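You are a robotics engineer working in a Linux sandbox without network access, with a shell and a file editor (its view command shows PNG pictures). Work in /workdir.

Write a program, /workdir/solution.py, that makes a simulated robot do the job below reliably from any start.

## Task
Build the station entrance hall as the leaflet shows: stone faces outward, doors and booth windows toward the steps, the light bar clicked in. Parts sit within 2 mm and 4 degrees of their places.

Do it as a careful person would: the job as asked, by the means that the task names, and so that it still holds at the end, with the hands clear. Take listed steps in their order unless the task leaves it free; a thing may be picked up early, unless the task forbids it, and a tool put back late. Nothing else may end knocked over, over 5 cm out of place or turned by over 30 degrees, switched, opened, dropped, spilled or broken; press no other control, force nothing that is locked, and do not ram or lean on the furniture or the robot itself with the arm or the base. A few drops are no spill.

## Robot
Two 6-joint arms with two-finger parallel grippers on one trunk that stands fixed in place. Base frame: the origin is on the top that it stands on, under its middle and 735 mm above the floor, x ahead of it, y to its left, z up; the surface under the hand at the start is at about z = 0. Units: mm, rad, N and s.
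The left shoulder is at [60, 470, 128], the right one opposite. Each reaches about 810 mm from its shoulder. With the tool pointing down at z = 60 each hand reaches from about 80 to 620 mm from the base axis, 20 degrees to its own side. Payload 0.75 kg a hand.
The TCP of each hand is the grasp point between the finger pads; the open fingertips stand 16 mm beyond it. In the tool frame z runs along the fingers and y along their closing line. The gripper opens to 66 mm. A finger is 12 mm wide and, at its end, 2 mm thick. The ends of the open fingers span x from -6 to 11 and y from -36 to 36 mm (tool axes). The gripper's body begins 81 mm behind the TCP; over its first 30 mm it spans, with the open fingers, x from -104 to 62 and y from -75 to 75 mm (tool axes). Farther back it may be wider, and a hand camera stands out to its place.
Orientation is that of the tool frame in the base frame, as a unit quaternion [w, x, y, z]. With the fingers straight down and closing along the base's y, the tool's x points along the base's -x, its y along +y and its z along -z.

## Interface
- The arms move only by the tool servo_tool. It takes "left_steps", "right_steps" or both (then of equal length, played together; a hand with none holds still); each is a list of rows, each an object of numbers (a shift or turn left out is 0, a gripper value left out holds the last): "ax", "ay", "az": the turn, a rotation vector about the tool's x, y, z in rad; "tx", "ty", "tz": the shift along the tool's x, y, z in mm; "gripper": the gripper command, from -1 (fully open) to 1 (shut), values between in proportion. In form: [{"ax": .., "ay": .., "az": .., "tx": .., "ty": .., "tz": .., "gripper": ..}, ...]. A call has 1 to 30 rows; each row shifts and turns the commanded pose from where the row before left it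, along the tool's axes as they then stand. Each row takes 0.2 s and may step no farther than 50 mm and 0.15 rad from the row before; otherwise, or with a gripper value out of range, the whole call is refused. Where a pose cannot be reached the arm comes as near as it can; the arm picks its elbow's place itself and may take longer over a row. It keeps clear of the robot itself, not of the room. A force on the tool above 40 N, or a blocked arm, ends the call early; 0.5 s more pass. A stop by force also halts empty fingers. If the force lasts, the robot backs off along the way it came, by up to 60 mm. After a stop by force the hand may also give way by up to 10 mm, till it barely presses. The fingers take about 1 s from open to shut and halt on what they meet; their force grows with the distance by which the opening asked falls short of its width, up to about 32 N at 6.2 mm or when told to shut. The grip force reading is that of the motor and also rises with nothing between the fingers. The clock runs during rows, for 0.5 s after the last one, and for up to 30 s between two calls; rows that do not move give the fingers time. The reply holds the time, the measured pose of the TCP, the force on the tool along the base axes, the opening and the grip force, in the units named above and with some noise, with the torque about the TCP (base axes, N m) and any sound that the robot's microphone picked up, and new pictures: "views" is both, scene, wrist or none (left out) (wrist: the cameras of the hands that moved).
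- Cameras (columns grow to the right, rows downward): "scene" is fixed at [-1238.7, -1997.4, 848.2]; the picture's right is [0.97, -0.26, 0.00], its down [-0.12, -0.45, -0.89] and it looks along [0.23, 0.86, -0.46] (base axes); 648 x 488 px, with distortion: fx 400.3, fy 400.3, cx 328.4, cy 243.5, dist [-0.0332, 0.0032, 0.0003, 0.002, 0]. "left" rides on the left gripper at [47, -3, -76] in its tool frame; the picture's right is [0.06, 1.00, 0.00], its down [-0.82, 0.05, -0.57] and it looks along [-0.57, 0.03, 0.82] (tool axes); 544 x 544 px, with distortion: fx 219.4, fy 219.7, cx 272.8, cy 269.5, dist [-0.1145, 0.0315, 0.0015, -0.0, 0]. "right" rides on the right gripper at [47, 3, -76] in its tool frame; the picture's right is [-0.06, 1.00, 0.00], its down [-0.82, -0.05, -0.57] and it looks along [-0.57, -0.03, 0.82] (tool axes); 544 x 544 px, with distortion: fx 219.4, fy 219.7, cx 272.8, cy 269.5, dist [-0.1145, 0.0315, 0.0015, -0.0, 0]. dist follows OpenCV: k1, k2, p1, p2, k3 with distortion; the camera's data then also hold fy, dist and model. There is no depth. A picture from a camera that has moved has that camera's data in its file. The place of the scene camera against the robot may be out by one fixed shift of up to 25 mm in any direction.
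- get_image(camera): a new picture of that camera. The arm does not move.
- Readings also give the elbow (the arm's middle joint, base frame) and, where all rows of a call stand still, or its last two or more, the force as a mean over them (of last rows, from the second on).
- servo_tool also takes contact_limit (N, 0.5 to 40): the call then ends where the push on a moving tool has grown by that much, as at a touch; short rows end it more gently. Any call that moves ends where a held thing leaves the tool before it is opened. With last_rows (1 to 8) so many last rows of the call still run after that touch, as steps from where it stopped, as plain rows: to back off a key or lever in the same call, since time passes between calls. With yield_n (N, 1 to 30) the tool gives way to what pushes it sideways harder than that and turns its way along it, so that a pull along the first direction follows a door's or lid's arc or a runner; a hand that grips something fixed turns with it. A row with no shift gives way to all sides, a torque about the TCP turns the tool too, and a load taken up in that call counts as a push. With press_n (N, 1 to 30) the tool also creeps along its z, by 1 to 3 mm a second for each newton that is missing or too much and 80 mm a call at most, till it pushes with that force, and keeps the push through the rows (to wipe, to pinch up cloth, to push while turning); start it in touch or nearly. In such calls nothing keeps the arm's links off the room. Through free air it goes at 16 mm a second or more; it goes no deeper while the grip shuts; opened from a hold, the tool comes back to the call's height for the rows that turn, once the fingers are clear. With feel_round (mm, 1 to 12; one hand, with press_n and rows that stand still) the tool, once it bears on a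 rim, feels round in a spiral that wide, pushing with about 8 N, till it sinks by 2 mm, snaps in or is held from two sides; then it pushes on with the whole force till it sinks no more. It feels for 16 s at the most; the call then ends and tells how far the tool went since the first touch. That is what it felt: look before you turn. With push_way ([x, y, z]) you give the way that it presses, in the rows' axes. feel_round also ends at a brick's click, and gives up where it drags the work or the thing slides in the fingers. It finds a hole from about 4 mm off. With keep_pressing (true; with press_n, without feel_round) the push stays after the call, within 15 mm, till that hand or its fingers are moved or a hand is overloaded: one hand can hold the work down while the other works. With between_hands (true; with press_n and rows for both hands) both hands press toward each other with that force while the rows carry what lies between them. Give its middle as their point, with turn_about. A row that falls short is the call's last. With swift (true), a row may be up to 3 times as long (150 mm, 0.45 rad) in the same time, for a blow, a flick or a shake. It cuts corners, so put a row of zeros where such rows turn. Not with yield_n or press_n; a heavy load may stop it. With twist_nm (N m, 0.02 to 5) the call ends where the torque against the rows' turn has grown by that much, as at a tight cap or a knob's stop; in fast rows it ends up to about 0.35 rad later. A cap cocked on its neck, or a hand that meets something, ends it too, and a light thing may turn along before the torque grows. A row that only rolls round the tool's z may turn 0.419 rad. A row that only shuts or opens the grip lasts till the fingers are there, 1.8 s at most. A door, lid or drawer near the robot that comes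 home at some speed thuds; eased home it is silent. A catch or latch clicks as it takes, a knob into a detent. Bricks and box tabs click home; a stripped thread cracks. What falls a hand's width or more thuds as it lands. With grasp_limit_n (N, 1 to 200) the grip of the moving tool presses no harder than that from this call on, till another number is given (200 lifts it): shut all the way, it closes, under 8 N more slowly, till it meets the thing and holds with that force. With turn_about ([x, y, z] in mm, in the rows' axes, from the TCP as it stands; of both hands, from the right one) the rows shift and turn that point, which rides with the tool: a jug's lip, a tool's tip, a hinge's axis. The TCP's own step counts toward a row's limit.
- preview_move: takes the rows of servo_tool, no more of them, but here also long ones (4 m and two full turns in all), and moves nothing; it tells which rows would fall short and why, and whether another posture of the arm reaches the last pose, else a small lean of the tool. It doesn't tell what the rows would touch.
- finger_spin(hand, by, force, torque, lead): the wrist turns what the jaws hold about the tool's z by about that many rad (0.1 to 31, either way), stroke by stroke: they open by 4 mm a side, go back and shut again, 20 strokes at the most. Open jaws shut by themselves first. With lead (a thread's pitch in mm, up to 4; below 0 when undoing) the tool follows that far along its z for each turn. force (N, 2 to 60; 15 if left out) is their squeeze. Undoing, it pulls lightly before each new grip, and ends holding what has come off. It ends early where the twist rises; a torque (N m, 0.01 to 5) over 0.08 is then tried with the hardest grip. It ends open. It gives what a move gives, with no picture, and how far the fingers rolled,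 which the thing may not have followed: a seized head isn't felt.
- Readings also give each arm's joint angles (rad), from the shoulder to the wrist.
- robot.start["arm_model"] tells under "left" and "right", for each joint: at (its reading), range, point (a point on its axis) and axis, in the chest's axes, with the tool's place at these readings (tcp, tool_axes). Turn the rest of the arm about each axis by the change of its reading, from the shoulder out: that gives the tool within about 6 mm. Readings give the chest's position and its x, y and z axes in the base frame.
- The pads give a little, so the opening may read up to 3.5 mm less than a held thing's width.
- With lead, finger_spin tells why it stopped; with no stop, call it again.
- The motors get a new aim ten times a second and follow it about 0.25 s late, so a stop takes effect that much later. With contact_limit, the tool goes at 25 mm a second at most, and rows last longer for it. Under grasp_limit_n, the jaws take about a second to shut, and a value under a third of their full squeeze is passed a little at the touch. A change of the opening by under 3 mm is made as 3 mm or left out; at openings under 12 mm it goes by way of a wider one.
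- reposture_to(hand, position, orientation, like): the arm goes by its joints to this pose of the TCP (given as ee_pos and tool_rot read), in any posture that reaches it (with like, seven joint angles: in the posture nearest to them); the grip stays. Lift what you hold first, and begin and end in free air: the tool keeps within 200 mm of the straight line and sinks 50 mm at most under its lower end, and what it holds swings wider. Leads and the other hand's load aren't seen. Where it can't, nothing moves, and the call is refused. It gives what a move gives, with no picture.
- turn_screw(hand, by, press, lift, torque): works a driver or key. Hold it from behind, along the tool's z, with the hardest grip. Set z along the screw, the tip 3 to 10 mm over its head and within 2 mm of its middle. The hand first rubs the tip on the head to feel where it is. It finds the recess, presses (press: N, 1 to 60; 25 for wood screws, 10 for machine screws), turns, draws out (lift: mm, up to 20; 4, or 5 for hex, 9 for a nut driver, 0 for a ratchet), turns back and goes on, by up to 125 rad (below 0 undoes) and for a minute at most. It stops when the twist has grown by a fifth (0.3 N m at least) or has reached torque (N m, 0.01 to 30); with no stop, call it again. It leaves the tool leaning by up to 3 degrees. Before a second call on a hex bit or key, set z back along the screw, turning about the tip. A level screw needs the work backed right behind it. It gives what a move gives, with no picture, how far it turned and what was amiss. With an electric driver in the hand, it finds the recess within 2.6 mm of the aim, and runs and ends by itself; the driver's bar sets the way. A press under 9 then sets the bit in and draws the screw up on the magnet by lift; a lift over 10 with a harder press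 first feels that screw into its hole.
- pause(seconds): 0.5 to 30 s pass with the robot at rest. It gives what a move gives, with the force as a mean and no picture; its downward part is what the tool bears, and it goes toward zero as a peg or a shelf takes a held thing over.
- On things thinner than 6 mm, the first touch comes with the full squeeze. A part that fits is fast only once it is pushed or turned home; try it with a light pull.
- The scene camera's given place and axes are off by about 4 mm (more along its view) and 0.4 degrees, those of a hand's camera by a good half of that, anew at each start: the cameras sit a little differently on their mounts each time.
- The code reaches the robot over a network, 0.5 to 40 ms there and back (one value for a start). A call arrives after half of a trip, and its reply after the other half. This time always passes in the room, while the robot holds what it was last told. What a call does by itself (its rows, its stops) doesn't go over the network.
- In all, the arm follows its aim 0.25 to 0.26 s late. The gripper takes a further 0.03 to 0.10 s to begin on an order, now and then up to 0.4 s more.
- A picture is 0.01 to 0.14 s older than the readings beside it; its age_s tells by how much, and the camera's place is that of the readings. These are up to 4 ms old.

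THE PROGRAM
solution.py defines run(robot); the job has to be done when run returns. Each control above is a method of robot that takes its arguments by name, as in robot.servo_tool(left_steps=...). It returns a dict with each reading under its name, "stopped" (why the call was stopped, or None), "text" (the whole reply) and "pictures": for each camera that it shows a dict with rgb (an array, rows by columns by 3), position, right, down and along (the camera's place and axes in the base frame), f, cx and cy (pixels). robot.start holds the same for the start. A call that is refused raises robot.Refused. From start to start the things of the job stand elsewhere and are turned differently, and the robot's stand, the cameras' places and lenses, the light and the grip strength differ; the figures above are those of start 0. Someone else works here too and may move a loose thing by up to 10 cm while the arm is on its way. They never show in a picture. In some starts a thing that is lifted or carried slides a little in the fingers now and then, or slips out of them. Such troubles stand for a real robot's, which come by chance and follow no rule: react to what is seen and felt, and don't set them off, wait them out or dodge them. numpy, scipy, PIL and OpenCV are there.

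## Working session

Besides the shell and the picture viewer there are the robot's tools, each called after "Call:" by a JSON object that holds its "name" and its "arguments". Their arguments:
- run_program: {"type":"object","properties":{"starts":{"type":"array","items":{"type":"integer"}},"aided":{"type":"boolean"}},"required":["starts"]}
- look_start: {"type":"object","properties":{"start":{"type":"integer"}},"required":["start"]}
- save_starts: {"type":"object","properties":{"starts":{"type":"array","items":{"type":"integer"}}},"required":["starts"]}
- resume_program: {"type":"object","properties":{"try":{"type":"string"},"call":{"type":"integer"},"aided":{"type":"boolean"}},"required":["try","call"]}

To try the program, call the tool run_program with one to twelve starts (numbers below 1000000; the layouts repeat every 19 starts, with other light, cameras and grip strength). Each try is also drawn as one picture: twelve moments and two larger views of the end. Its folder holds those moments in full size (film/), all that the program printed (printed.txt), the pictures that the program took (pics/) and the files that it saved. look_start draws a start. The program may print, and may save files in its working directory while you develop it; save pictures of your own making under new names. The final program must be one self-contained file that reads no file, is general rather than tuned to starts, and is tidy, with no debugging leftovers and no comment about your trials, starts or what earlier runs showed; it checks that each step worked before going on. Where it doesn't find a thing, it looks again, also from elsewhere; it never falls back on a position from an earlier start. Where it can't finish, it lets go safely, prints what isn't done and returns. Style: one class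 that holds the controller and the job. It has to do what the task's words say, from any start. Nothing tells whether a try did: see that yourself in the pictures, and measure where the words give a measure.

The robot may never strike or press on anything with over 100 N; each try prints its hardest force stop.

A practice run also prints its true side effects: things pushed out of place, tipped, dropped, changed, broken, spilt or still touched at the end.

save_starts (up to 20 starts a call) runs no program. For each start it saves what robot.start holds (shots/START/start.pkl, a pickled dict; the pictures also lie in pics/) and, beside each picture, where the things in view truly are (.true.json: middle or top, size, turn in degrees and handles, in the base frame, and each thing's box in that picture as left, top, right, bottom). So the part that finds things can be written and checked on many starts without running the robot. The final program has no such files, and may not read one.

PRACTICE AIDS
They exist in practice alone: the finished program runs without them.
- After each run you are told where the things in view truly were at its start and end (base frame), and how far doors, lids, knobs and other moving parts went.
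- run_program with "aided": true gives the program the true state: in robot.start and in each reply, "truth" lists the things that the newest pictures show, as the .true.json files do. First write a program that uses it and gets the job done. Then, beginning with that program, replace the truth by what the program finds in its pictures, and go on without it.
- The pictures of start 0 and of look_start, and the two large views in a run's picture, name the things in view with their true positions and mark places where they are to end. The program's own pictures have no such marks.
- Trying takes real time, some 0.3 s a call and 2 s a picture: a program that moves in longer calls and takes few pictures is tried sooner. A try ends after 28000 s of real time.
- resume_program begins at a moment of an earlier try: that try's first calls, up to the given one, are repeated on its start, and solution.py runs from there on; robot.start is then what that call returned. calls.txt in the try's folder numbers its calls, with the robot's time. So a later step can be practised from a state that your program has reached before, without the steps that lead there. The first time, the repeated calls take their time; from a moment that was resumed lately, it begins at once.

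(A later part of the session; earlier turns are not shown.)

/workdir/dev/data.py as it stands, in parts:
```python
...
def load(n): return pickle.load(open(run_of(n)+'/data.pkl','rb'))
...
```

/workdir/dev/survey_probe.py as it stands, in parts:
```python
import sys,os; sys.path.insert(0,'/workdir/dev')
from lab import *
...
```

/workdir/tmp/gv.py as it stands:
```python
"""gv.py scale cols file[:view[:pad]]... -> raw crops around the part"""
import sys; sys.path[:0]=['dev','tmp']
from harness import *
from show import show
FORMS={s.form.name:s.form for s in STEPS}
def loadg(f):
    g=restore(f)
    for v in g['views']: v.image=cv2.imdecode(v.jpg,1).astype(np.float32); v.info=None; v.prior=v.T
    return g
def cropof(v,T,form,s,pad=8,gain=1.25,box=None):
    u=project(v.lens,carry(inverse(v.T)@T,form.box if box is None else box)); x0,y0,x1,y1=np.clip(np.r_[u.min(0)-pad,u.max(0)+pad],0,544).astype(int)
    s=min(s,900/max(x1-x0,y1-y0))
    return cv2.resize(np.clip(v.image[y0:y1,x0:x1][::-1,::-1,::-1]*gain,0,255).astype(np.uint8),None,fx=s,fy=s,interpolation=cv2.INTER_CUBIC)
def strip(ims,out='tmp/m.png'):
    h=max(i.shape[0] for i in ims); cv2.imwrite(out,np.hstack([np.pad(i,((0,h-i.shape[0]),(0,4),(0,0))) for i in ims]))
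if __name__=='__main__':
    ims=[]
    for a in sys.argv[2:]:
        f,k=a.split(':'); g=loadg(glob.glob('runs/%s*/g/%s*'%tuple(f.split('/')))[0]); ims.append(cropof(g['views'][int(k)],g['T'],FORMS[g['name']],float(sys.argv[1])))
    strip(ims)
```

```bash
cd /workdir && cat src/j_job.py; cat dev/harness.py; cat dev/build.py
```

```text
    # ---- the job

    def pending(self):
        return [step for step in STEPS if all(thing.done is not step for thing in self.things)]

    def step_for(self, form):
        return next(step for step in self.pending() if step.form is form)

    def scene_at(self, form):
        """The other parts as they will stand when the turn of this shape has come."""
        index = [step is self.step_for(form) for step in STEPS].index(True)
        return ([body(step.form, self.plate.T @ site_of(step), done=step) for step in STEPS[:index]]
                + [thing for thing in self.things if any(thing.shape is step.form for step in STEPS[index + 1:])])

    def back_off(self, arm):
        """Draws the hand up out of a tight spot, as straight as the arm can."""
        T = self.tool(arm)
        cramped = nearness(T[:3, 3], SHOULDER[arm.name]) < 230
        for up, back in ((25, -8 * cramped), (25, 12), (25, -15), (12, 25)):
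            goal = shifted(T, Z * up + inward(arm.name, T) * back)
            if self.straight(arm, T, goal, 8) is not None:
                self.glide(arm, goal, 8)
                break

    def recover(self):
        """After a trouble: puts down what is still held, and takes both hands out of the way."""
        for arm in self.arms:
            if arm.held is not None and arm.held.done:
                self.release(arm)
            if arm.held is not None and arm.opening < 0.55 * arm.width:
                arm.held.T, arm.held = self.grounded(arm.held.shape, arm.held.T[None])[0], None
            if arm.held is None and arm.opening < 40:
                self.grip(arm, arm.opening + 2 * FINGER_GAP + 3)
            if self.room(arm, [arm.q])[0] < 10:
                self.back_off(arm)
        for arm in self.arms:
            if arm.held is not None:
                self.park(self.other(arm))
                places = (T for rest in [UPRIGHT] + rests_of(arm.held.shape) for T in self.spare_places(arm.held, rest)
                          if self.access(arm, arm.held, T, arm.grip) < EASY
                          and self.readings_for(arm, shifted(T, Z * 28) @ inverse(arm.hold)) is not None)
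                self.set_down(arm, next(places, arm.origin) if self.go_home(arm) else arm.origin)
        self.park(self.left)

    def fetch(self, thing, early=False):
        """Takes up a part and returns its place; or sets it down on a spare one, as always if early, and returns None."""
        form = thing.shape
        self.park(self.left)
        goals = turns_of(form, self.plate.T @ site_of(self.step_for(form)))
        for arm, grip, T, final in islice(self.plans(thing, goals, self.scene_at(form) if early else None), 200):
            if self.grasp(arm, thing, grip):
                self.bring(arm, shifted(self.tool(arm) @ arm.hold, Z * HOVER))
                if not final:
                    self.set_down(arm, T)
                return T if final else None
        if not early:
            self.reserve /= 2
            self.unblock(thing)
        raise Trouble(f'no grip was found for the {form.name}')

    def unblock(self, thing):
        """Sets aside the loose part that is most in the way of a grip on the thing."""
        near = []
        for other in self.things:
            distance = nearness(carry(thing.T, thing.shape.middle), cloud([other]))
            if other is not thing and not other.done and distance < 110:
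                frees = self.handy(thing, thing.T, [third for third in self.things if third is not other])
                near.append((distance - 110 * frees, other))
        for _, other in sorted(near, key=lambda pair: pair[0])[:1]:
            found = other if other.racked else self.inspect(other)
            if found is not None:
                found.racked = False
                self.fetch(found, early=True)

    def make_way(self, form):
        """Brings out a part of the upper storeys if the walls would shut it in."""
        if any(thing.shape is form and not self.handy(thing, thing.T, self.scene_at(form)) and self.handy(thing, thing.T)
               for thing in self.things):
            self.fetch(self.loose(form), early=True)

    def install(self, step):
        """Sets in the part for a step; False if it has only been brought nearer."""
        base = next(thing for thing in [self.plate] + self.things if thing.shape is step.base)
        place = self.fetch(self.loose(step.form))
        if place is not None:
            self.seat(step, base, place)
        self.reserve = RESERVE
        return place is not None

    def straighten(self):
        """Checks that the upper storeys stand over the plate; if not, leads them back by the roof and returns False."""
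        views = [self.look(arm, self.plate.T[:3, 3] + Z * 80, (300, 340, 390), bearing * DEG, (40, 55))
                 for arm, bearing in ((self.left, -65), (self.right, 20))]
        self.sights([view for view in views if view is not None], False)
        storeys = [next(thing for thing in self.things if thing.shape is form) for form in (FRAME, ROOF, TURRET, DOME)]
        if np.linalg.norm(np.mean([offset(thing.T, thing.place)[:2] for thing in storeys], 0)) < 1.5:
            return True
        arm, roof = self.right, storeys[1]
        grips = [(grip.cost + self.access(arm, roof, roof.T, grip), grip) for grip in grips_of(ROOF) if grip.cost < 1]
        for cost, grip in sorted(grips, key=lambda pair: pair[0]):
            if cost < np.inf and self.grasp(arm, roof, grip):
                arms = self.watch(roof.T)
                self.gauge_held(arm, arms, True)
                self.centre(arm, arms)
                self.release(arm)
                break
        return False

    def persist(self, tries, task, *args):
        """Repeats a task while it runs into trouble or returns False, clearing up before each try."""
        for _ in range(tries):
            try:
                self.recover()
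                if task(*args) is not False:
                    return True
            except (Trouble, ValueError, self.robot.Refused) as trouble:
                print(f'Setback: {trouble}.')
        return False

    def build(self):
        if self.persist(3, self.set_up):
            for step in STEPS * 2:
                if site_of(step)[2, 3] > 0:
                    self.persist(1, self.make_way, step.form)
            if all(self.persist(10, self.install, step) for step in STEPS) and not self.persist(4, self.straighten):
                print('Not done: the upper storeys stand off the middle of the plate.')
        self.persist(3, self.park, self.right)
        for step in self.pending():
            print(f'Not done: the {step.form.name} is not in its place.')


def run(robot):
    Builder(robot).build()
"""logging, overlays, truth comparison and checkpoints around src/*"""
import glob,pickle,sys,time,os,io,traceback,resource
os.environ.setdefault('OMP_NUM_THREADS','1'); os.environ.setdefault('OPENBLAS_NUM_THREADS','1')
SRC=os.environ.get('SRC','/workdir/src')
_code=''.join(open(f).read() for f in sorted(glob.glob(SRC+'/[a-y]_*.py')))
_name='/workdir/tmp/all.py'
if os.path.basename(os.getcwd()).count('_start'):
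    _name=os.path.abspath('all.py')
open(_name,'w').write(_code)
exec(compile(_code,_name,'exec'))
cv2.setNumThreads(1)
np.set_printoptions(precision=2,suppress=True,linewidth=170)
def d6(x): return np.r_[x[:3],np.degrees(x[3:])].round(2)
def s6(x): return '[%.1f %.1f %.1f | %.1f %.1f %.1f]'%tuple(d6(x))
def overlay(view,lines,s=3,pad=25,box=None):
    L=[l for l in lines if l.view is view or l.view.image is view.image]
    U=[project(view.lens,carry(inverse(l.view.T)@l.thing.T,l.points)) for l in L]
    if box is None:
        A=np.vstack(U) if U else np.array([[0,0],[544,544]]); box=np.clip(np.r_[A.min(0)-pad,A.max(0)+pad],0,544)
    x0,y0,x1,y1=[int(v) for v in box]
    if x1-x0<8 or y1-y0<8: x0,y0,x1,y1,s=0,0,544,544,1
    s=max(1,min(s,800//max(x1-x0,y1-y0)))
    im=cv2.resize(np.ascontiguousarray(view.image[y0:y1,x0:x1,::-1]).astype(np.uint8),None,fx=s,fy=s,interpolation=cv2.INTER_CUBIC)
    for l,u in zip(L,U):
        for p,w in zip(((u-[x0,y0]+.5)*s-.5).round().astype(int),l.weight):
            cv2.circle(im,(int(p[0]),int(p[1])),1 if s>2 else 0,(0,255,0) if w>.4 else (0,0,255),-1)
    return np.ascontiguousarray(im[::-1,::-1])
NAMES={'bench':'double bench','booth':'ticket booth','side wall':'short side wall','roof':'gabled roof','turret':'clock turret'}
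def _shapes():
    out={}
    for k,v in list(globals().items()):
        if k.isupper():
            if isinstance(v,Record) and hasattr(v,'planes'): out[k]=v
            elif isinstance(v,list):
                for i,w in enumerate(v):
                    if isinstance(w,Record): out['%s.%d'%(k,i)]=w
    return out
SHAPES=_shapes(); IDS={}
for k,v in SHAPES.items(): IDS.setdefault(id(v),k)
class Pk(pickle.Pickler):
    def persistent_id(s,o): return IDS.get(id(o)) if isinstance(o,Record) else None
class Upk(pickle.Unpickler):
    def persistent_load(s,k): return SHAPES[k]
def save(o,f):
    with open(f,'wb') as h: Pk(h).dump(o)
def restore(f): return Upk(open(f,'rb')).load()
def note(r): return ' / '.join(x for x in r['text'].split('\n') if not x.startswith(('left_','right_','clock','chest','truth','right joints','left joints','left:','right:')))[:300]
LIMITS=dict(wall=600,troubles=3)
class Proxy:
    def __init__(s,robot,n=0): s.robot=robot; s.n=n; s.start=robot.start; s.Refused=robot.Refused; s.t0=time.time(); s.log=[]; s.clock=robot.start.get('clock',0); s.last=[]
    def __getattr__(s,k):
        f=getattr(s.robot,k)
        def call(**kw):
            s.n+=1
            if time.time()-s.t0>LIMITS['wall']: raise KeyboardInterrupt('wall limit')
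            if time.process_time()>LIMITS.get('cpu',1e9): raise KeyboardInterrupt('cpu limit')
            try: r=f(**kw)
            except s.robot.Refused as e: print('  REFUSED',k,str(e)[:200]); raise
            s.clock=r.get('clock',s.clock)
            if r.get('truth'): s.last=r['truth']
            s.log.append((s.n,k,{a:(b if not a.endswith('steps') else len(b)) for a,b in kw.items()},{a:b for a,b in r.items() if a!='pictures'}))
            if k=='servo_tool':
                t=note(r)
                if r['stopped'] or 'heard' in t or 'click' in t or 'thud' in t or 'sound' in t or 'out of reach' in t: print('   #%d STOP/NOTE'%s.n,r['stopped'],'|',t)
            return r
        return call
_fit=fit; LAST=[]
def fit(views,things,others):
    lines=_fit(views,things,others); LAST[:]=[views,things,lines]; return lines
class Dev(Builder):
    verbose=1
    def __init__(s,robot,resume=None):
        os.makedirs('o',exist_ok=True); s.t0=time.time(); s.verbose=1
        if resume:
            s.robot=Proxy(robot,resume[1]); s.reply=robot.start; vars(s).update(restore('/workdir/runs/%s/ck_%d.pkl'%resume))
            for t in s.things: t.racked=getattr(t,'racked',t.shape.high[2]>90 and not t.done)
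        else: super().__init__(Proxy(robot))
    def say(s,*a): print('#%d %.0fs c%.0f'%(s.robot.n,s.robot.clock,time.process_time()),*a)
    def checkpoint(s):
        st={k:v for k,v in vars(s).items() if k not in('robot','reply','views','t0','verbose')}; st['views']=[]
        save(st,'ck_%d.pkl'%s.robot.n)
    def true_plate(s):
        n=int(os.getcwd().split('start')[-1])%19
        return upright(352,-200-100*(n in(13,14,15)),21,-90*DEG)
    def versus(s,thing):
        T=s.true_plate()@inverse(s.plate.T)@thing.T; form=thing.shape; c=carry(T,form.middle)
        C=[t for t in s.robot.last if t['name']==NAMES.get(form.name,form.name)]; tilt=np.degrees(np.arccos(np.clip(T[2,2],-1,1)))
        at='at (%.1f %.1f %.1f) yaw %.1f tilt %.1f'%(*c,heading(T)/DEG,tilt)
        if not C: return at
        t=min(C,key=lambda t:np.linalg.norm(t['centre']-c)); m=360/form.turns if form is not DOME else 1e-3; dy=(heading(T)/DEG-t['yaw']+m/2)%m-m/2
        bad=np.linalg.norm(c-t['centre'])>4 or (abs(dy)>6 and t['tilt']<40) or abs(tilt-t['tilt'])>8
        return at+' truth %s %.0f %d'%(np.array(t['centre']),t['yaw'],t['tilt'])+' BAD'*bool(bad)
    def pics(s,tag,thing):
        views,things,lines=LAST
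        for v in views:
            u=project(v.lens,carry(inverse(v.T)@thing.T,thing.shape.box)); b=np.clip(np.r_[u.min(0)-40,u.max(0)+40],0,544)
            cv2.imwrite('o/%04d_%s_%s.jpg'%(s.robot.n,tag,v.arm.name[0]),overlay(v,lines,3,box=b),[1,90])
    def dump(s,tag,thing,views):
        os.makedirs('g',exist_ok=True); W=s.plate.T@inverse(s.true_plate()); c=carry(inverse(W)@thing.T,thing.shape.middle)
        C=[t for t in s.robot.last if t['name']==NAMES.get(thing.shape.name,thing.shape.name)]; t=min(C,key=lambda t:np.linalg.norm(t['centre']-c)) if C else None
        save(dict(name=thing.shape.name,T=thing.T,W=W,truth=t,held=thing is s.right.held,goal=getattr(s,'goal',None),others=[body(b.shape,b.T) for b in s.scenery+s.things if b is not thing],
             views=[Record(T=v.T,lens=v.lens,screens=v.screens,hand=v.arm.name,jpg=cv2.imencode('.jpg',v.image.astype(np.uint8),[1,97,cv2.IMWRITE_JPEG_SAMPLING_FACTOR,cv2.IMWRITE_JPEG_SAMPLING_FACTOR_444])[1]) for v in views]),'g/%04d_%s_%s.pkl'%(s.robot.n,tag,thing.shape.name.replace(' ','')))
    def set_up(s):
        super().set_up(); s.say('set up; missing',[f.name for f in s.missing()])
        for t in s.things: print('    %-13s merit %.2f share %.2f'%(t.shape.name,t.merit,t.share),s.versus(t))
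        sd=np.sqrt(np.diag(s.doubt))
        for a in s.arms: print('   ',a.name,'joints',np.degrees(s.errors[a.slot][:6]),'base',s6(s.errors[a.slot][12:18]),'eye',s6(s.errors[a.slot][18:]),'sd',s6(sd[a.slot][18:]))
    def register(s,v):
        n=len(s.fixes); super().register(v)
        if s.verbose>2: s.say('register',v.arm.name,len(s.fixes)>n,'share %.2f n %d'%(v.share,v.count),s6(offset(v.T,v.prior)))
    def persist(s,tries,task,*args):
        n=getattr(task,'__name__','')
        if n=='install': s.checkpoint(); s.say('=== step',[t is args[0] for t in STEPS].index(True),args[0].form.name)
        elif n=='straighten': s.checkpoint(); s.say('=== step 98 final')
        elif n=='make_way' and args[0] is FRAME: s.say('=== step 99 way')
        def counted(*a):
            try: return task(*a)
            except Trouble:
                LIMITS['seen']=LIMITS.get('seen',0)+1
                if LIMITS['seen']>LIMITS.get('total',99): traceback.print_exc(limit=0,file=sys.stdout); raise KeyboardInterrupt('too many setbacks')
                raise
        return super().persist(min(tries,LIMITS['troubles']),counted,*args)
    def straighten(s):
        s.final=1; r=super().straighten(); s.final=0; return r
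    def inspect(s,thing):
        f=super().inspect(thing); s.say('inspect',thing.shape.name,'NONE' if f is None else 'merit %.2f share %.2f '%(f.merit,f.share)+s.versus(f)); return f
    def refine(s,views,thing,info):
        T=thing.T; super().refine(views,thing,info)
        if getattr(s,'taking',0): s.say('  refine share %.2f n %d'%(thing.share,thing.count),s6(offset(thing.T,T))); s.pics('take',thing); s.dump('take',thing,views)
    def grasp(s,arm,thing,grip):
        G=thing.T@inverse(grip.hold); s.say('take',arm.name,thing.shape.name,'point',grip.point,'axis',grip.axis,'cost %.1f'%grip.cost,'tool z',G[:3,2],'x',G[:3,0]); s.taking=1
        try: ok=super().grasp(arm,thing,grip)
        finally: s.taking=0
        s.say('  taken' if ok else '  no way','opening %.1f'%arm.opening, s6(offset(arm.hold,grip.hold)) if ok else ''); return ok
    def sights(s,views,learn=True):
        P=[v.T for v in views]; V=super().sights(views,learn); s.cams=' '.join('%.1f/%.2f'%(np.linalg.norm(v.T[:3,3]-p[:3,3]),v.share) for v,p in zip(V,P))
        low=sorted((t.share,t.count,t.shape.name[:6]) for t in s.things if t.done and t.count>15)
        if low: s.cams+=' low %.2f/%d/%s'%low[0]
        if getattr(s,'final',0) and not s.right.held:
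            s.dump('final',s.things[-1],V)
            for t in s.things:
                if t.done and t.place[2,3]>50: s.say('   ',t.shape.name,'share %.2f n %d'%(t.share,t.count),s6(offset(t.T,t.place)))
        return V
    def gauge(s,thing,views,close,wide):
        T=thing.T; V=super().gauge(thing,views,close,wide); tries,q=s.trials; del s.trials; best=[t for t in tries if t.views is V][0]
        s.say('  gauge n %d'%best.count,' '.join('%s%.2f/%.1f(%.1f)'%('*'*(t is best),t.share,g,np.abs(carry(t.T,thing.shape.box)-carry(T,thing.shape.box)).max()) for t,g in zip(tries,q)),'change',s6(offset(thing.T,T)),'cams',s.cams)
        print('          ',s.versus(thing),*(['goal',s6(offset(thing.T,s.goal))] if getattr(s,'goal',None) is not None else []))
        LAST[:]=[V,[best],best.lines]; thing.shape is BOOTH and print('    front vote %.1f'%marks(V,thing)[0]); s.pics('gauge',thing); s.dump('gauge',thing,views); return V
    def seat(s,step,base,place):
        s.goal=place; s.checkpoint()
        try: return super().seat(step,base,place)
        finally: s.goal=None
    def bring(s,arm,T,step=10,**o):
        r=super().bring(arm,T,step,**o)
        if getattr(s,'goal',None) is not None: s.say('  bring to %.1f ->'%(T[2,3]-s.goal[2,3]),s6(offset(arm.held.T,s.goal)),'F',arm.force)
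        return r
    def press(s,arm,forces):
        n=len(s.robot.log); T=s.tool(arm); r=super().press(arm,forces); P=[np.array(x[3]['right_ee_pos'])-s.robot.log[n-1][3]['right_ee_pos'] for x in s.robot.log[n:]]
        s.say('  press',r,' '.join('(%.1f %.1f %.1f)F%.0f'%(*p,x[3]['right_contact_force'][2]) for p,x in zip(P,s.robot.log[n:]))); return r
    def watch(s,T):
        r=super().watch(T); s.say('  watch from',(s.blank(s.left,s.left.q).T[:3,3]-T[:3,3]).round(),len(r)); return r
    def set_down(s,arm,T):
        s.say('set down at',T[:3,3].round(),'up',T[2,:3].round(1)); return super().set_down(arm,T)
def main(robot,job,cls=None,resume=None):
    out=sys.stdout; sys.stdout=open('log.txt','w',buffering=1); b=None
    try:
        b=(cls or Dev)(robot,resume); job(b)
    except BaseException: traceback.print_exc(file=sys.stdout); print(traceback.format_exc().strip().split('\n')[-1][:150],file=out)
    finally:
        if b is not None:
            b.say('END wall %.0f rss %d MB'%(time.time()-b.t0,resource.getrusage(0).ru_maxrss/1024)); pickle.dump(b.robot.log,open('calls.pkl','wb'))
        sys.stdout=out
"""src/* -> solution.py"""
import glob,re
s=''.join(open(f).read() for f in sorted(glob.glob('/workdir/src/[a-y]_*.py')))
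def cut(a,b=''):
    global s
    assert s.count(a)==1,(a,s.count(a)); s=s.replace(a,b)
cut('class Trouble(Exception):\n    """A step did not work."""\n\n\n')
cut('        self.trials = tries, gains / (areas.mean() + 1)\n')
cut('trial.lines = fit(','fit(')
cut('if item.info is not None else None\n    return lines\n','if item.info is not None else None\n')
s=s.replace('Trouble','RuntimeError')
s=re.sub(r'\n+(?=    # ---- )','\n\n',s)
s=re.sub(r'(?m)^(    .*)\n+(?=# )',r'\1\n\n\n',s)
s=re.sub(r'\n{4,}','\n\n\n',s)
open('/workdir/solution.py','w').write(s)
```

View /workdir/runs/035_start67/film.png

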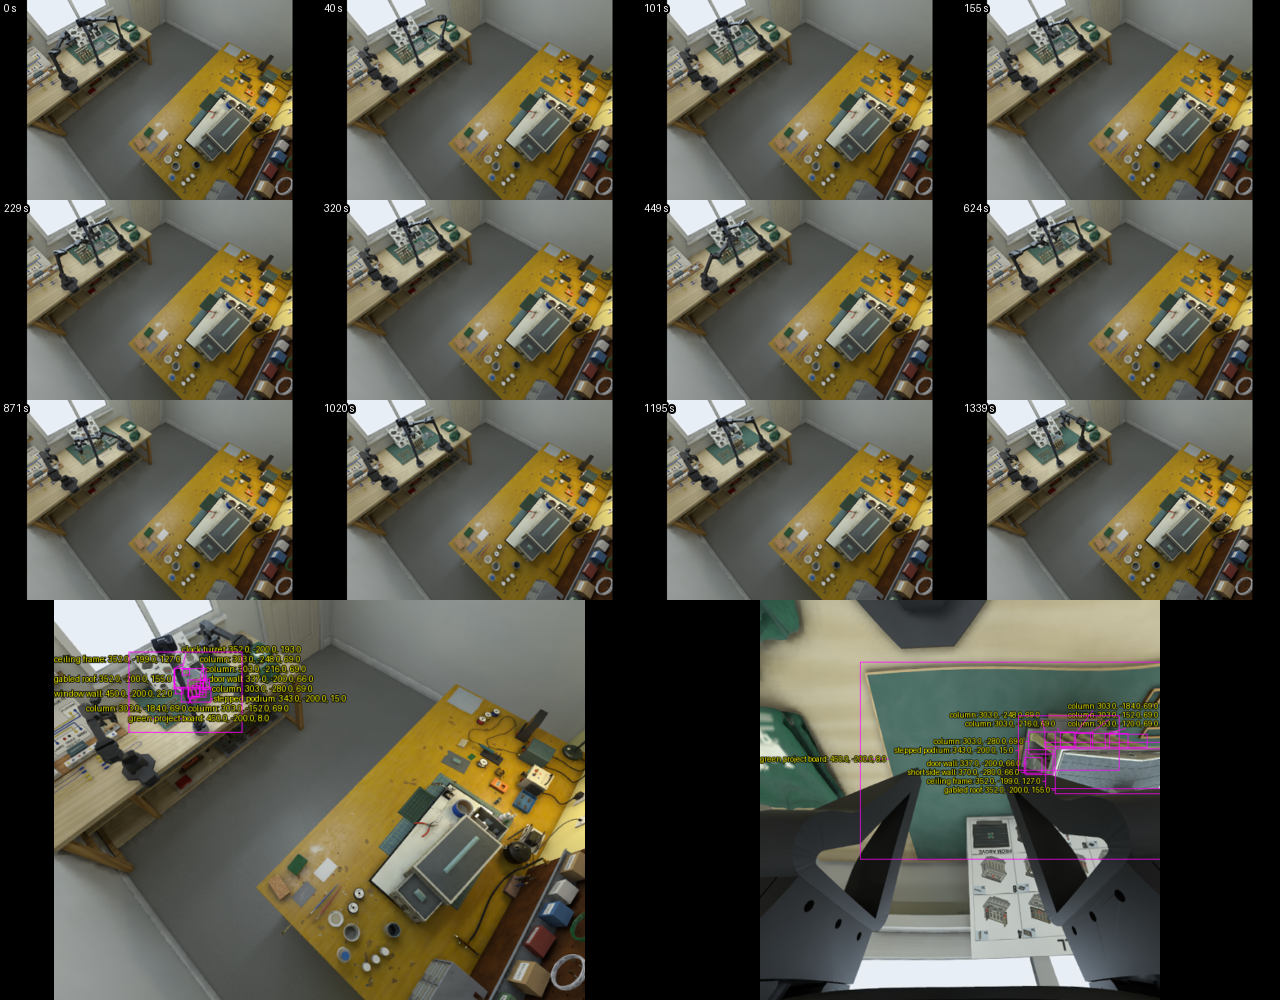

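View /workdir/runs/035_start65/film.png

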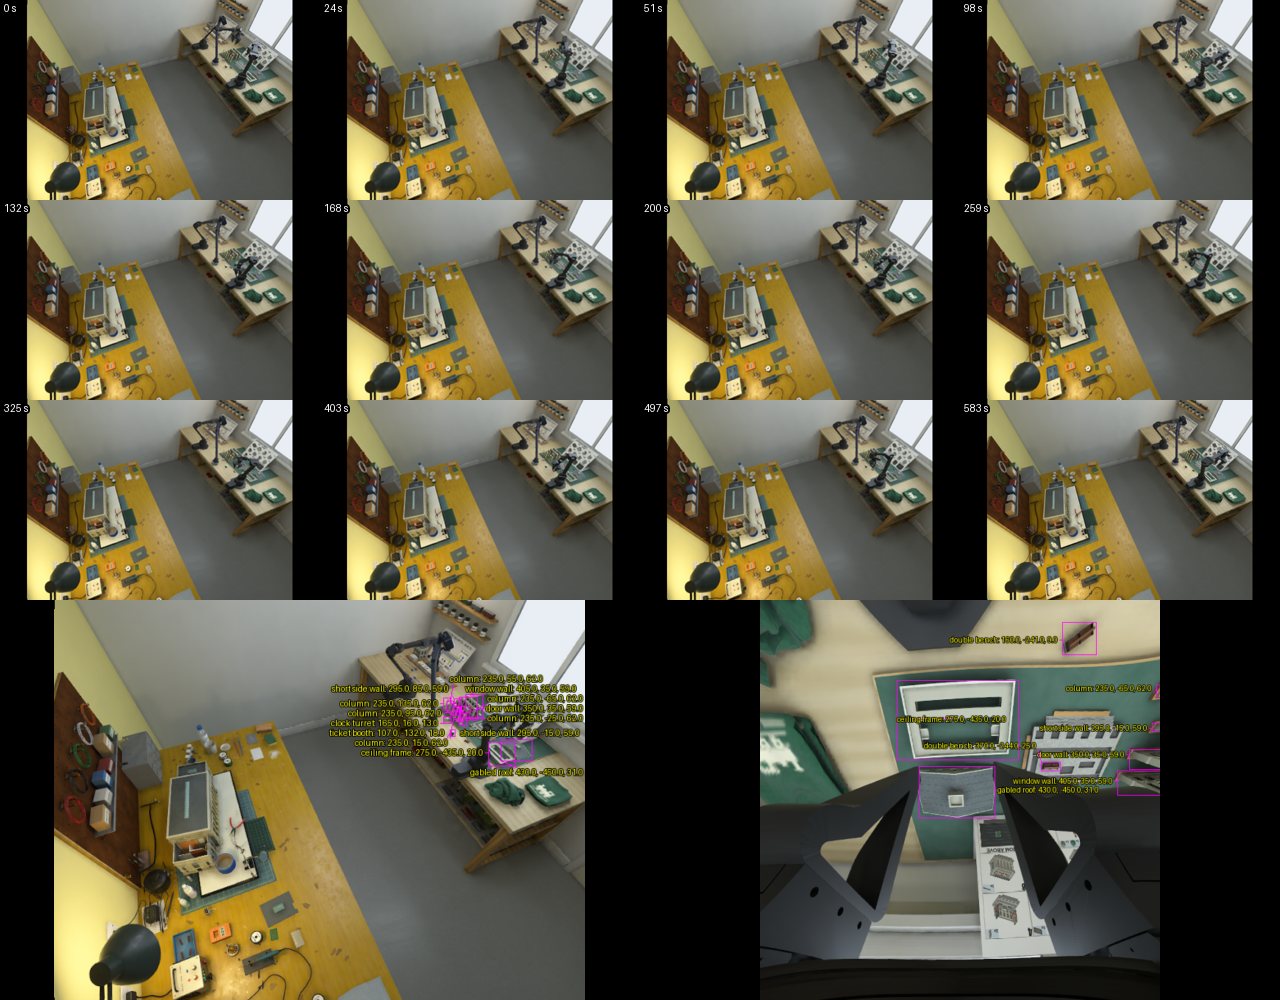

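View /workdir/runs/035_start59/film.png

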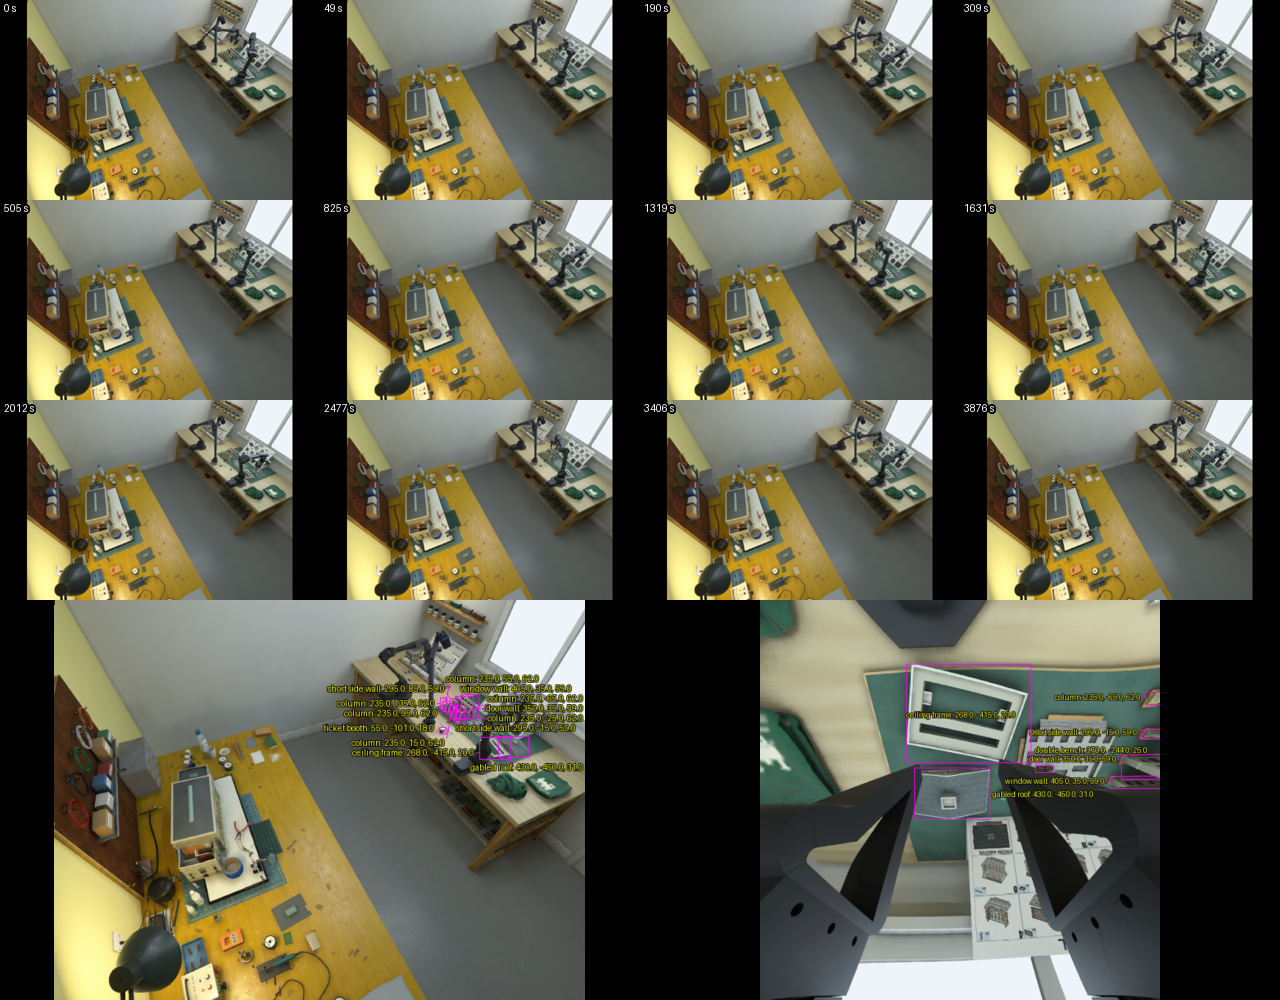

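```bash
cd /workdir && ls runs/035_start65/pics | tr '\n' ' ' | cut -c1-2500; echo; cat runs/035_start65/pics/$(ls runs/035_start65/pics | grep json | sed -n 30p); echo; cat tmp/mont.py; cat tmp/off.py; cat tmp/r.sh; sed -n 1,60p dev/data.py; df -h /workdir | tail -1; nproc; free -m
```

```text
000_left.json 000_left.png 000_right.json 000_right.png 000_scene.json 000_scene.png 006_right.json 006_right.png 012_right.json 012_right.png 015_right.json 015_right.png 019_right.json 019_right.png 022_right.json 022_right.png 026_right.json 026_right.png 029_right.json 029_right.png 033_right.json 033_right.png 036_right.json 036_right.png 040_right.json 040_right.png 043_right.json 043_right.png 047_right.json 047_right.png 050_right.json 050_right.png 054_right.json 054_right.png 061_left.json 061_left.png 064_left.json 064_left.png 068_left.json 068_left.png 078_right.json 078_right.png 083_right.json 083_right.png 089_right.json 089_right.png 091_right.json 091_right.png 104_right.json 104_right.png 105_left.json 105_left.png 109_right.json 109_right.png 110_left.json 110_left.png 116_right.json 116_right.png 117_left.json 117_left.png 122_right.json 122_right.png 123_left.json 123_left.png 129_right.json 129_right.png 132_right.json 132_right.png 140_right.json 140_right.png 142_right.json 142_right.png 152_right.json 152_right.png 160_right.json 160_right.png 164_right.json 164_right.png 170_right.json 170_right.png 172_right.json 172_right.png 178_right.json 178_right.png 187_right.json 187_right.png 190_right.json 190_right.png 196_right.json 196_right.png 198_right.json 198_right.png 206_right.json 206_right.png 214_right.json 214_right.png 218_right.json 218_right.png 224_right.json 224_right.png 226_right.json 226_right.png 233_right.json 233_right.png 242_right.json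 242_right.png 245_right.json 245_right.png 251_right.json 251_right.png 253_right.json 253_right.png 264_right.json 264_right.png 273_right.json 273_right.png 276_right.json 276_right.png 283_right.json 283_right.png 285_right.json 285_right.png 291_right.json 291_right.png 300_right.json 300_right.png 303_right.json 303_right.png 309_right.json 309_right.png 311_right.json 311_right.png 317_right.json 317_right.png 325_right.json 325_right.png 329_right.json 329_right.png 336_right.json 336_right.png 338_right.json 338_right.png 344_right.json 344_right.png 352_right.json 352_right.png 355_right.json 355_right.png 361_right.json 361_right.png 363_right.json 363_right.png 369_right.json 369_right.png 378_right.json 378_right.png 381_right.json 381_right.png 384_right.json 384_right.png 386_right.json 386_right.png 395_right.json 395_right.png 

{"position": [448.1, 25.7, 207.4], "right": [0.9719, -0.2228, -0.0755], "down": [0.0406, -0.1576, 0.9867], "along": [-0.2317, -0.9621, -0.1441], "f": 219.4, "cx": 272.8, "cy": 269.5, "fy": 219.7, "dist": [-0.1145, 0.0315, 0.0015, -0.0, 0], "model": "radial", "age_s": 0.091}
import sys, cv2, numpy as np
def montage(files, out, cols=3, scale=1.0, rot=False):
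    ims=[cv2.imread(f) for f in files]
    if rot: ims=[cv2.rotate(i,cv2.ROTATE_180) for i in ims]
    h=max(i.shape[0] for i in ims); w=max(i.shape[1] for i in ims)
    rows=(len(ims)+cols-1)//cols
    M=np.zeros((rows*h,cols*w,3),np.uint8)
    for k,i in enumerate(ims):
        r,c=divmod(k,cols); M[r*h:r*h+i.shape[0],c*w:c*w+i.shape[1]]=i
        cv2.putText(M,'/'.join(files[k].split('/')[-3:])[-34:],(c*w+4,r*h+h-8),0,0.55,(0,255,255),1)
    if scale!=1: M=cv2.resize(M,None,fx=scale,fy=scale,interpolation=cv2.INTER_AREA if scale<1 else cv2.INTER_CUBIC)
    cv2.imwrite(out,M)
if __name__=='__main__':
    montage(sys.argv[4:],sys.argv[1],int(sys.argv[2]),float(sys.argv[3]))
import sys; sys.path[:0]=['dev','tmp']
from harness import *
def state(run,call):
    b=Builder.__new__(Builder); vars(b).update(restore('runs/%s/ck_%d.pkl'%(run,call))); return b
def who(b,arm,q,op=None):
    bodies=b.limbs(arm,q,arm.opening if op is None else op); bodies+=[body(arm.held.shape,bodies[0].T@arm.hold)] if arm.held else []
    return sorted((round(float(clearance(cloud([x])[None],[o])[0]),1),i,IDS.get(id(o.shape))) for i,x in enumerate(bodies) for o in b.obstacles(arm))[:3]
class Tape:
    """pictures and readings of a finished run"""
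    def __init__(s,run):
        s.run=run; s.L=pickle.load(open('runs/%s/calls.pkl'%run,'rb')); s.shots=[n for n,k,_,_ in s.L if k=='get_image']
        s.files=[f for f in sorted(glob.glob('runs/%s/pics/*.png'%run),key=lambda f:int(os.path.basename(f).split('_')[0])) if not os.path.basename(f).startswith('000')]
    def between(s,a,z): return [n for n in s.shots if a<n<=z]
    def goto(s,b,call):
        b.read([r for n,k,_,r in s.L if n<=call and 'right_joint angles' in r][-1])
    def view(s,b,call,register=True):
        s.goto(b,call); f=s.files[s.shots.index(call)]; arm=b.right if 'right' in f else b.left
        v=b.blank(arm,arm.q); v.image=cv2.imread(f)[...,::-1].copy()
        if register: b.register(v)
        return v
    def truth(s,call,name): return [t for n,k,_,r in s.L if n==call for t in r.get('truth') or [] if name in t['name']]
def wire(v,things,s=3,pad=30):
    U=[project(v.lens,carry(inverse(v.T)@t.T,t.shape.points)) for t in things]; A=np.vstack(U); x0,y0,x1,y1=np.clip(np.r_[A.min(0)-pad,A.max(0)+pad],0,544).astype(int)
    s=min(s,700/max(x1-x0,y1-y0)); im=cv2.resize(np.ascontiguousarray(v.image[y0:y1,x0:x1,::-1]).astype(np.uint8),None,fx=s,fy=s,interpolation=cv2.INTER_CUBIC)
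    for u,c in zip(U,((0,0,255),(255,0,0),(0,160,0))):
        for p in ((u-[x0,y0]+.5)*s).astype(int): cv2.circle(im,tuple(map(int,p)),0,c,-1)
    return im[::-1,::-1]
def strip(ims,out='tmp/m.png'):
    h=max(i.shape[0] for i in ims); cv2.imwrite(out,np.hstack([np.pad(i,((0,h-i.shape[0]),(0,4),(0,0))) for i in ims]))
#!/bin/bash
cd /workdir; f=$1; shift; python -c "
import sys; sys.path[:0]=['dev','tmp']; sys.argv=sys.argv[0:]; exec(open('tmp/$f.py').read())" "$@"
import glob,pickle,numpy as np
def run_of(n): return sorted(glob.glob(f'/workdir/runs/01[567]_start{n}'))[0]
def load(n): return pickle.load(open(run_of(n)+'/data.pkl','rb'))
def truth_of(d):
    out=[]
    for e in d['log']:
        for t in e['rep'].get('truth',[]) or []:
            if not any(o['name']==t['name'] and np.linalg.norm(np.subtract(o['centre'],t['centre']))<5 for o in out): out.append(t)
    return out
/dev/vda        252G  8.8G   73G  11% /
2
               total        used        free      shared  buff/cache   available
Mem:            3984         397        3573          13         275        3587
Swap:              0           0           0
```

```bash
cd /workdir && P=runs/035_start65/pics; python tmp/mont.py tmp/m.png 4 0.6 $P/129_right.png $P/132_right.png $P/142_right.png $P/152_right.png $P/160_right.png $P/164_right.png $P/172_right.png $P/178_right.png $P/187_right.png $P/190_right.png $P/198_right.png $P/206_right.png
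```

```text
(no output)
```

View /workdir/tmp/m.png

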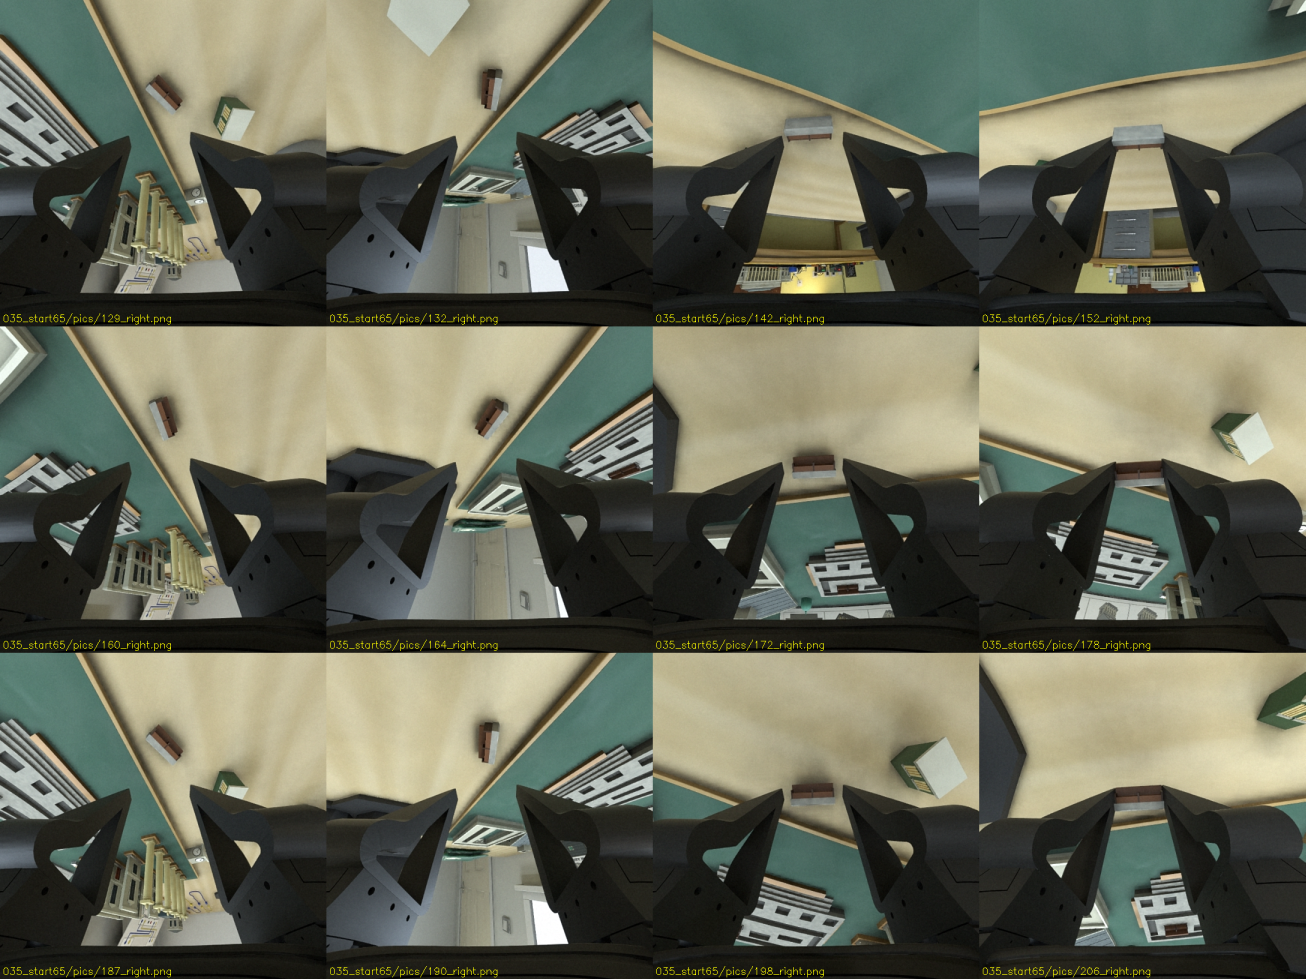

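```bash
cd /workdir && P=runs/035_start65/pics; python - <<'EOF'
import cv2,numpy as np
P='/workdir/runs/035_start65/pics/%03d_right.png'
ids=[129,142,152,160,172,178,187,198,206,214,226,233,242,253,264,273,285,291,300,311,317,325,338,344,352,363,369,378,386,395]
ims=[]
for i in ids:
    im=cv2.imread(P%i)[90:290,172:372]; im=cv2.resize(im,None,fx=1.05,fy=1.05); cv2.putText(im,str(i),(2,14),0,.5,(255,0,0),1); ims.append(im)
cv2.imwrite('/workdir/tmp/m.png',np.vstack([np.hstack(ims[k:k+6]) for k in range(0,30,6)]))
EOF
```

```text
(no output)
```

View /workdir/tmp/m.png

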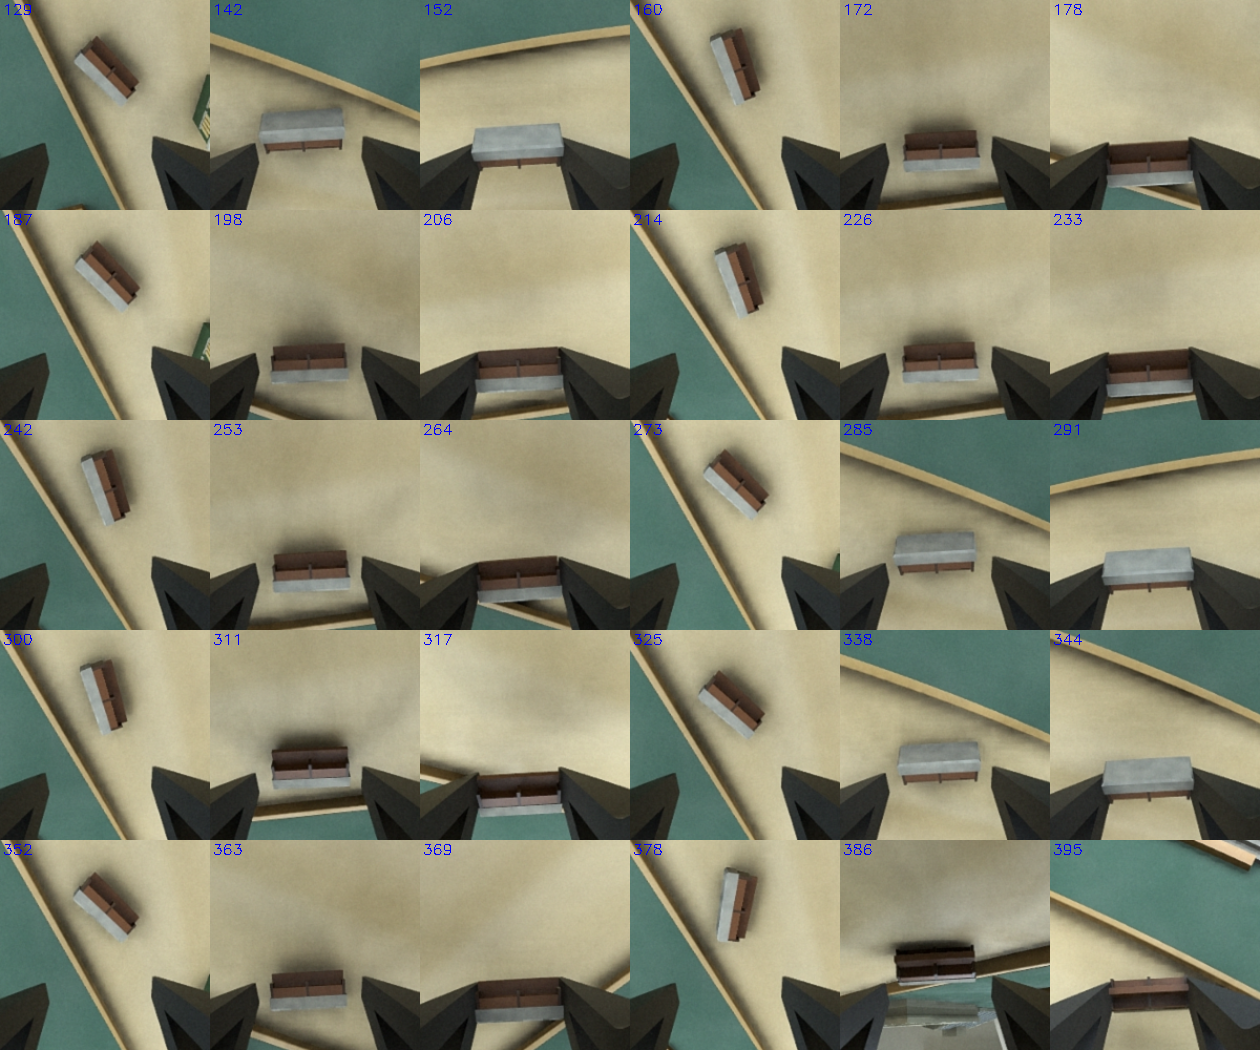

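```bash
cd /workdir && ls runs/035_start67/pics | grep png | sed 's/.png//;s/_right/r/;s/_left/l/' | sort -n | tr '\n' ' '; echo; cat tmp/plan.py
```

```text
000_scene 000l 000r 006r 009r 013r 016r 020r 023r 027r 030r 034r 037r 041r 044r 048r 051r 058l 061l 065l 072r 075r 081r 083r 090r 099r 102r 109r 111r 122r 132r 137r 144r 147r 157r 158l 161r 162l 168r 169l 174r 175l 181r 184r 188r 191r 202r 203l 206r 207l 213r 214l 218r 219l 226r 229r 234r 236r 250r 251l 254r 255l 263r 264l 268r 269l 275r 279r 283r 285r 298r 299l 302r 303l 309r 310l 314r 315l 324r 326r 338r 339l 342r 343l 349r 350l 355r 356l 364r 366r 377r 378l 381r 382l 389r 390l 398r 399l 406r 407l 411r 412l 420r 422r 437r 438l 441r 442l 448r 449l 454r 455l 459r 460l 469r 471r 481r 482l 485r 486l 493r 494l 501r 502l 506r 507l 514r 516r 528r 529l 532r 533l 540r 541l 545r 546l 555r 557r 569r 570l 573r 574l 580r 581l 586r 587l 596r 598r 612r 613l 616r 617l 624r 625l 629r 630l 638r 640r 652r 653l 656r 657l 663r 664l 670r 671l 675r 676l 684r 686r 700r 701l 704r 705l 712r 713l 717r 718l 727r 729r 740r 741l 744r 745l 752r 753l 761r 762l 770r 771l 777r 778l 782r 783l 790r 793r 797r 799r 808r 809l 812r 813l 822r 823l 825r 826l 828r 829l 833r 834l 840r 843r 847r 850r 860r 861l 864r 865l 876r 877l 881r 882l 888r 892r 896r 898r 912r 913l 916r 917l 923r 924l 926r 927l 929r 930l 934r 935l 941r 944r 948r 950r 958r 959l 962r 963l 970r 971l 975r 976l 982r 985r 989r 991r 1000r 1001l 1004r 1005l 1013r 1014l 1018r 1019l 1028l 1033r 
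"""offline planning of whole jobs"""
from gv import *
class P(Builder):
    def __init__(s,n):
        s.start=pickle.load(open(f'shots/{n}/start.pkl','rb')); Builder.__init__(s,s); T=upright(352,-200-100*(n in(13,14,15)),21,-90*DEG)
        s.plate=body(PLATE,T,place=T); s.scenery+=[body(f,T) for f in BOARD]+[s.plate]
        s.things=[body(FORMS[k],T,done=False,racked=False) for k,T in pickle.load(open('tmp/lay/%d.pkl'%n,'rb'))]
        for a in s.arms: s.park(a)
        s.keep_out=[]
    def park(s,arm): arm.q=s.readings_for(arm,HOMES[arm.name])
    def recover(s): pass
    def loose(s,form):
        C=[t for t in s.things if t.shape is form and not t.done]
        if not C: raise Trouble('MISSING')
        return min(C,key=lambda t:nearness(t.T[:3,3],SHOULDER['right']))
    def bring(s,arm,T): pass
    def tool(s,arm,q=None): arm.hold=frame() if arm.hold is None else arm.hold; return Builder.tool(s,arm,q)
    def inspect(s,t): return t
    Refused=KeyError
    def grasp(s,arm,thing,grip): s.cur=thing; s.o=' %s(%d %d %s)%s%.0f'%(thing.shape.name[:5],*thing.T[:2,3],up(thing.T),arm.name[0],grip.cost); s.c=grip.cost; return True
    def set_down(s,arm,T): s.cur.T=T; s.out+=s.o+'>(%d %d %s)'%(*T[:2,3],up(T))
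    def seat(s,step,base,place):
        s.cur.T=s.cur.place=place; s.cur.done=step
        if s.c>1.2: s.out+=s.o+'!'
def up(T): return '%s%s'%('-+'[int(T[2,np.abs(T[2,:3]).argmax()]>0)],'xyz'[np.abs(T[2,:3]).argmax()])
if __name__=='__main__':
  for n in map(int,sys.argv[1:]):
    b=P(n); b.out=''; t0=time.time(); b.set_up=lambda:None; b.straighten=lambda:None; b.build()
    print(n,b.out,'%.0fs'%(time.time()-t0),flush=True)
```

```bash
cd /workdir && cat > tmp/seq.py <<'EOF'
"""seq.py RUN side first last n [x y z half]: crops around a world point (by the given camera data)"""
import sys,glob,os,json,cv2,numpy as np
sys.path.insert(0,'/workdir/dev')
run,side,a,z,n=sys.argv[1],sys.argv[2],*map(int,sys.argv[3:6])
p=np.array(list(map(float,sys.argv[6:9]))) if len(sys.argv)>6 else np.array([352,-200,60.]); half=float(sys.argv[9]) if len(sys.argv)>9 else 150
F=sorted(glob.glob(f'/workdir/runs/{run}/pics/*{side}*.png'),key=lambda f:int(os.path.basename(f).split('_')[0]))
F=[f for f in F if a<=int(os.path.basename(f).split('_')[0])<=z and 'scene' not in f]
out=[]
for f in F:
    j=json.load(open(f[:-3]+'json')); R=np.c_[j['right'],j['down'],j['along']]; P=(p-j['position'])@R
    if P[2]<30: continue
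    r=(P[0]**2+P[1]**2)/P[2]**2; g=1-.1145*r+.0315*r*r; u=219.4*P[:2]/P[2]*g+[272.8,269.5]
    if not(20<u[0]<524 and 10<u[1]<380): continue
    out.append((f,u,min(max(half*219/np.linalg.norm(P),30),250)))
if len(out)>n: out=[out[int(i)] for i in np.linspace(0,len(out)-1,n)]
cols=6 if len(out)>12 else 4 if len(out)>6 else 3; S=1280//cols; ims=[]
for f,u,h in out:
    im=cv2.imread(f); s=S/2/h; im=cv2.warpAffine(im,np.array([[-s,0,S/2+s*u[0]],[0,-s,S/2+s*u[1]]]),(S,S),flags=cv2.INTER_CUBIC)
    cv2.putText(im,os.path.basename(f)[:-4],(2,14),0,.5,(0,255,255),1); ims.append(im)
ims+=[ims[0]*0]*(-len(ims)%cols)
cv2.imwrite('/workdir/tmp/m.png',np.vstack([np.hstack(ims[k:k+cols]) for k in range(0,len(ims),cols)]))
EOF
python tmp/seq.py 035_start67 left 150 1200 30
```

```text
(no output)
```

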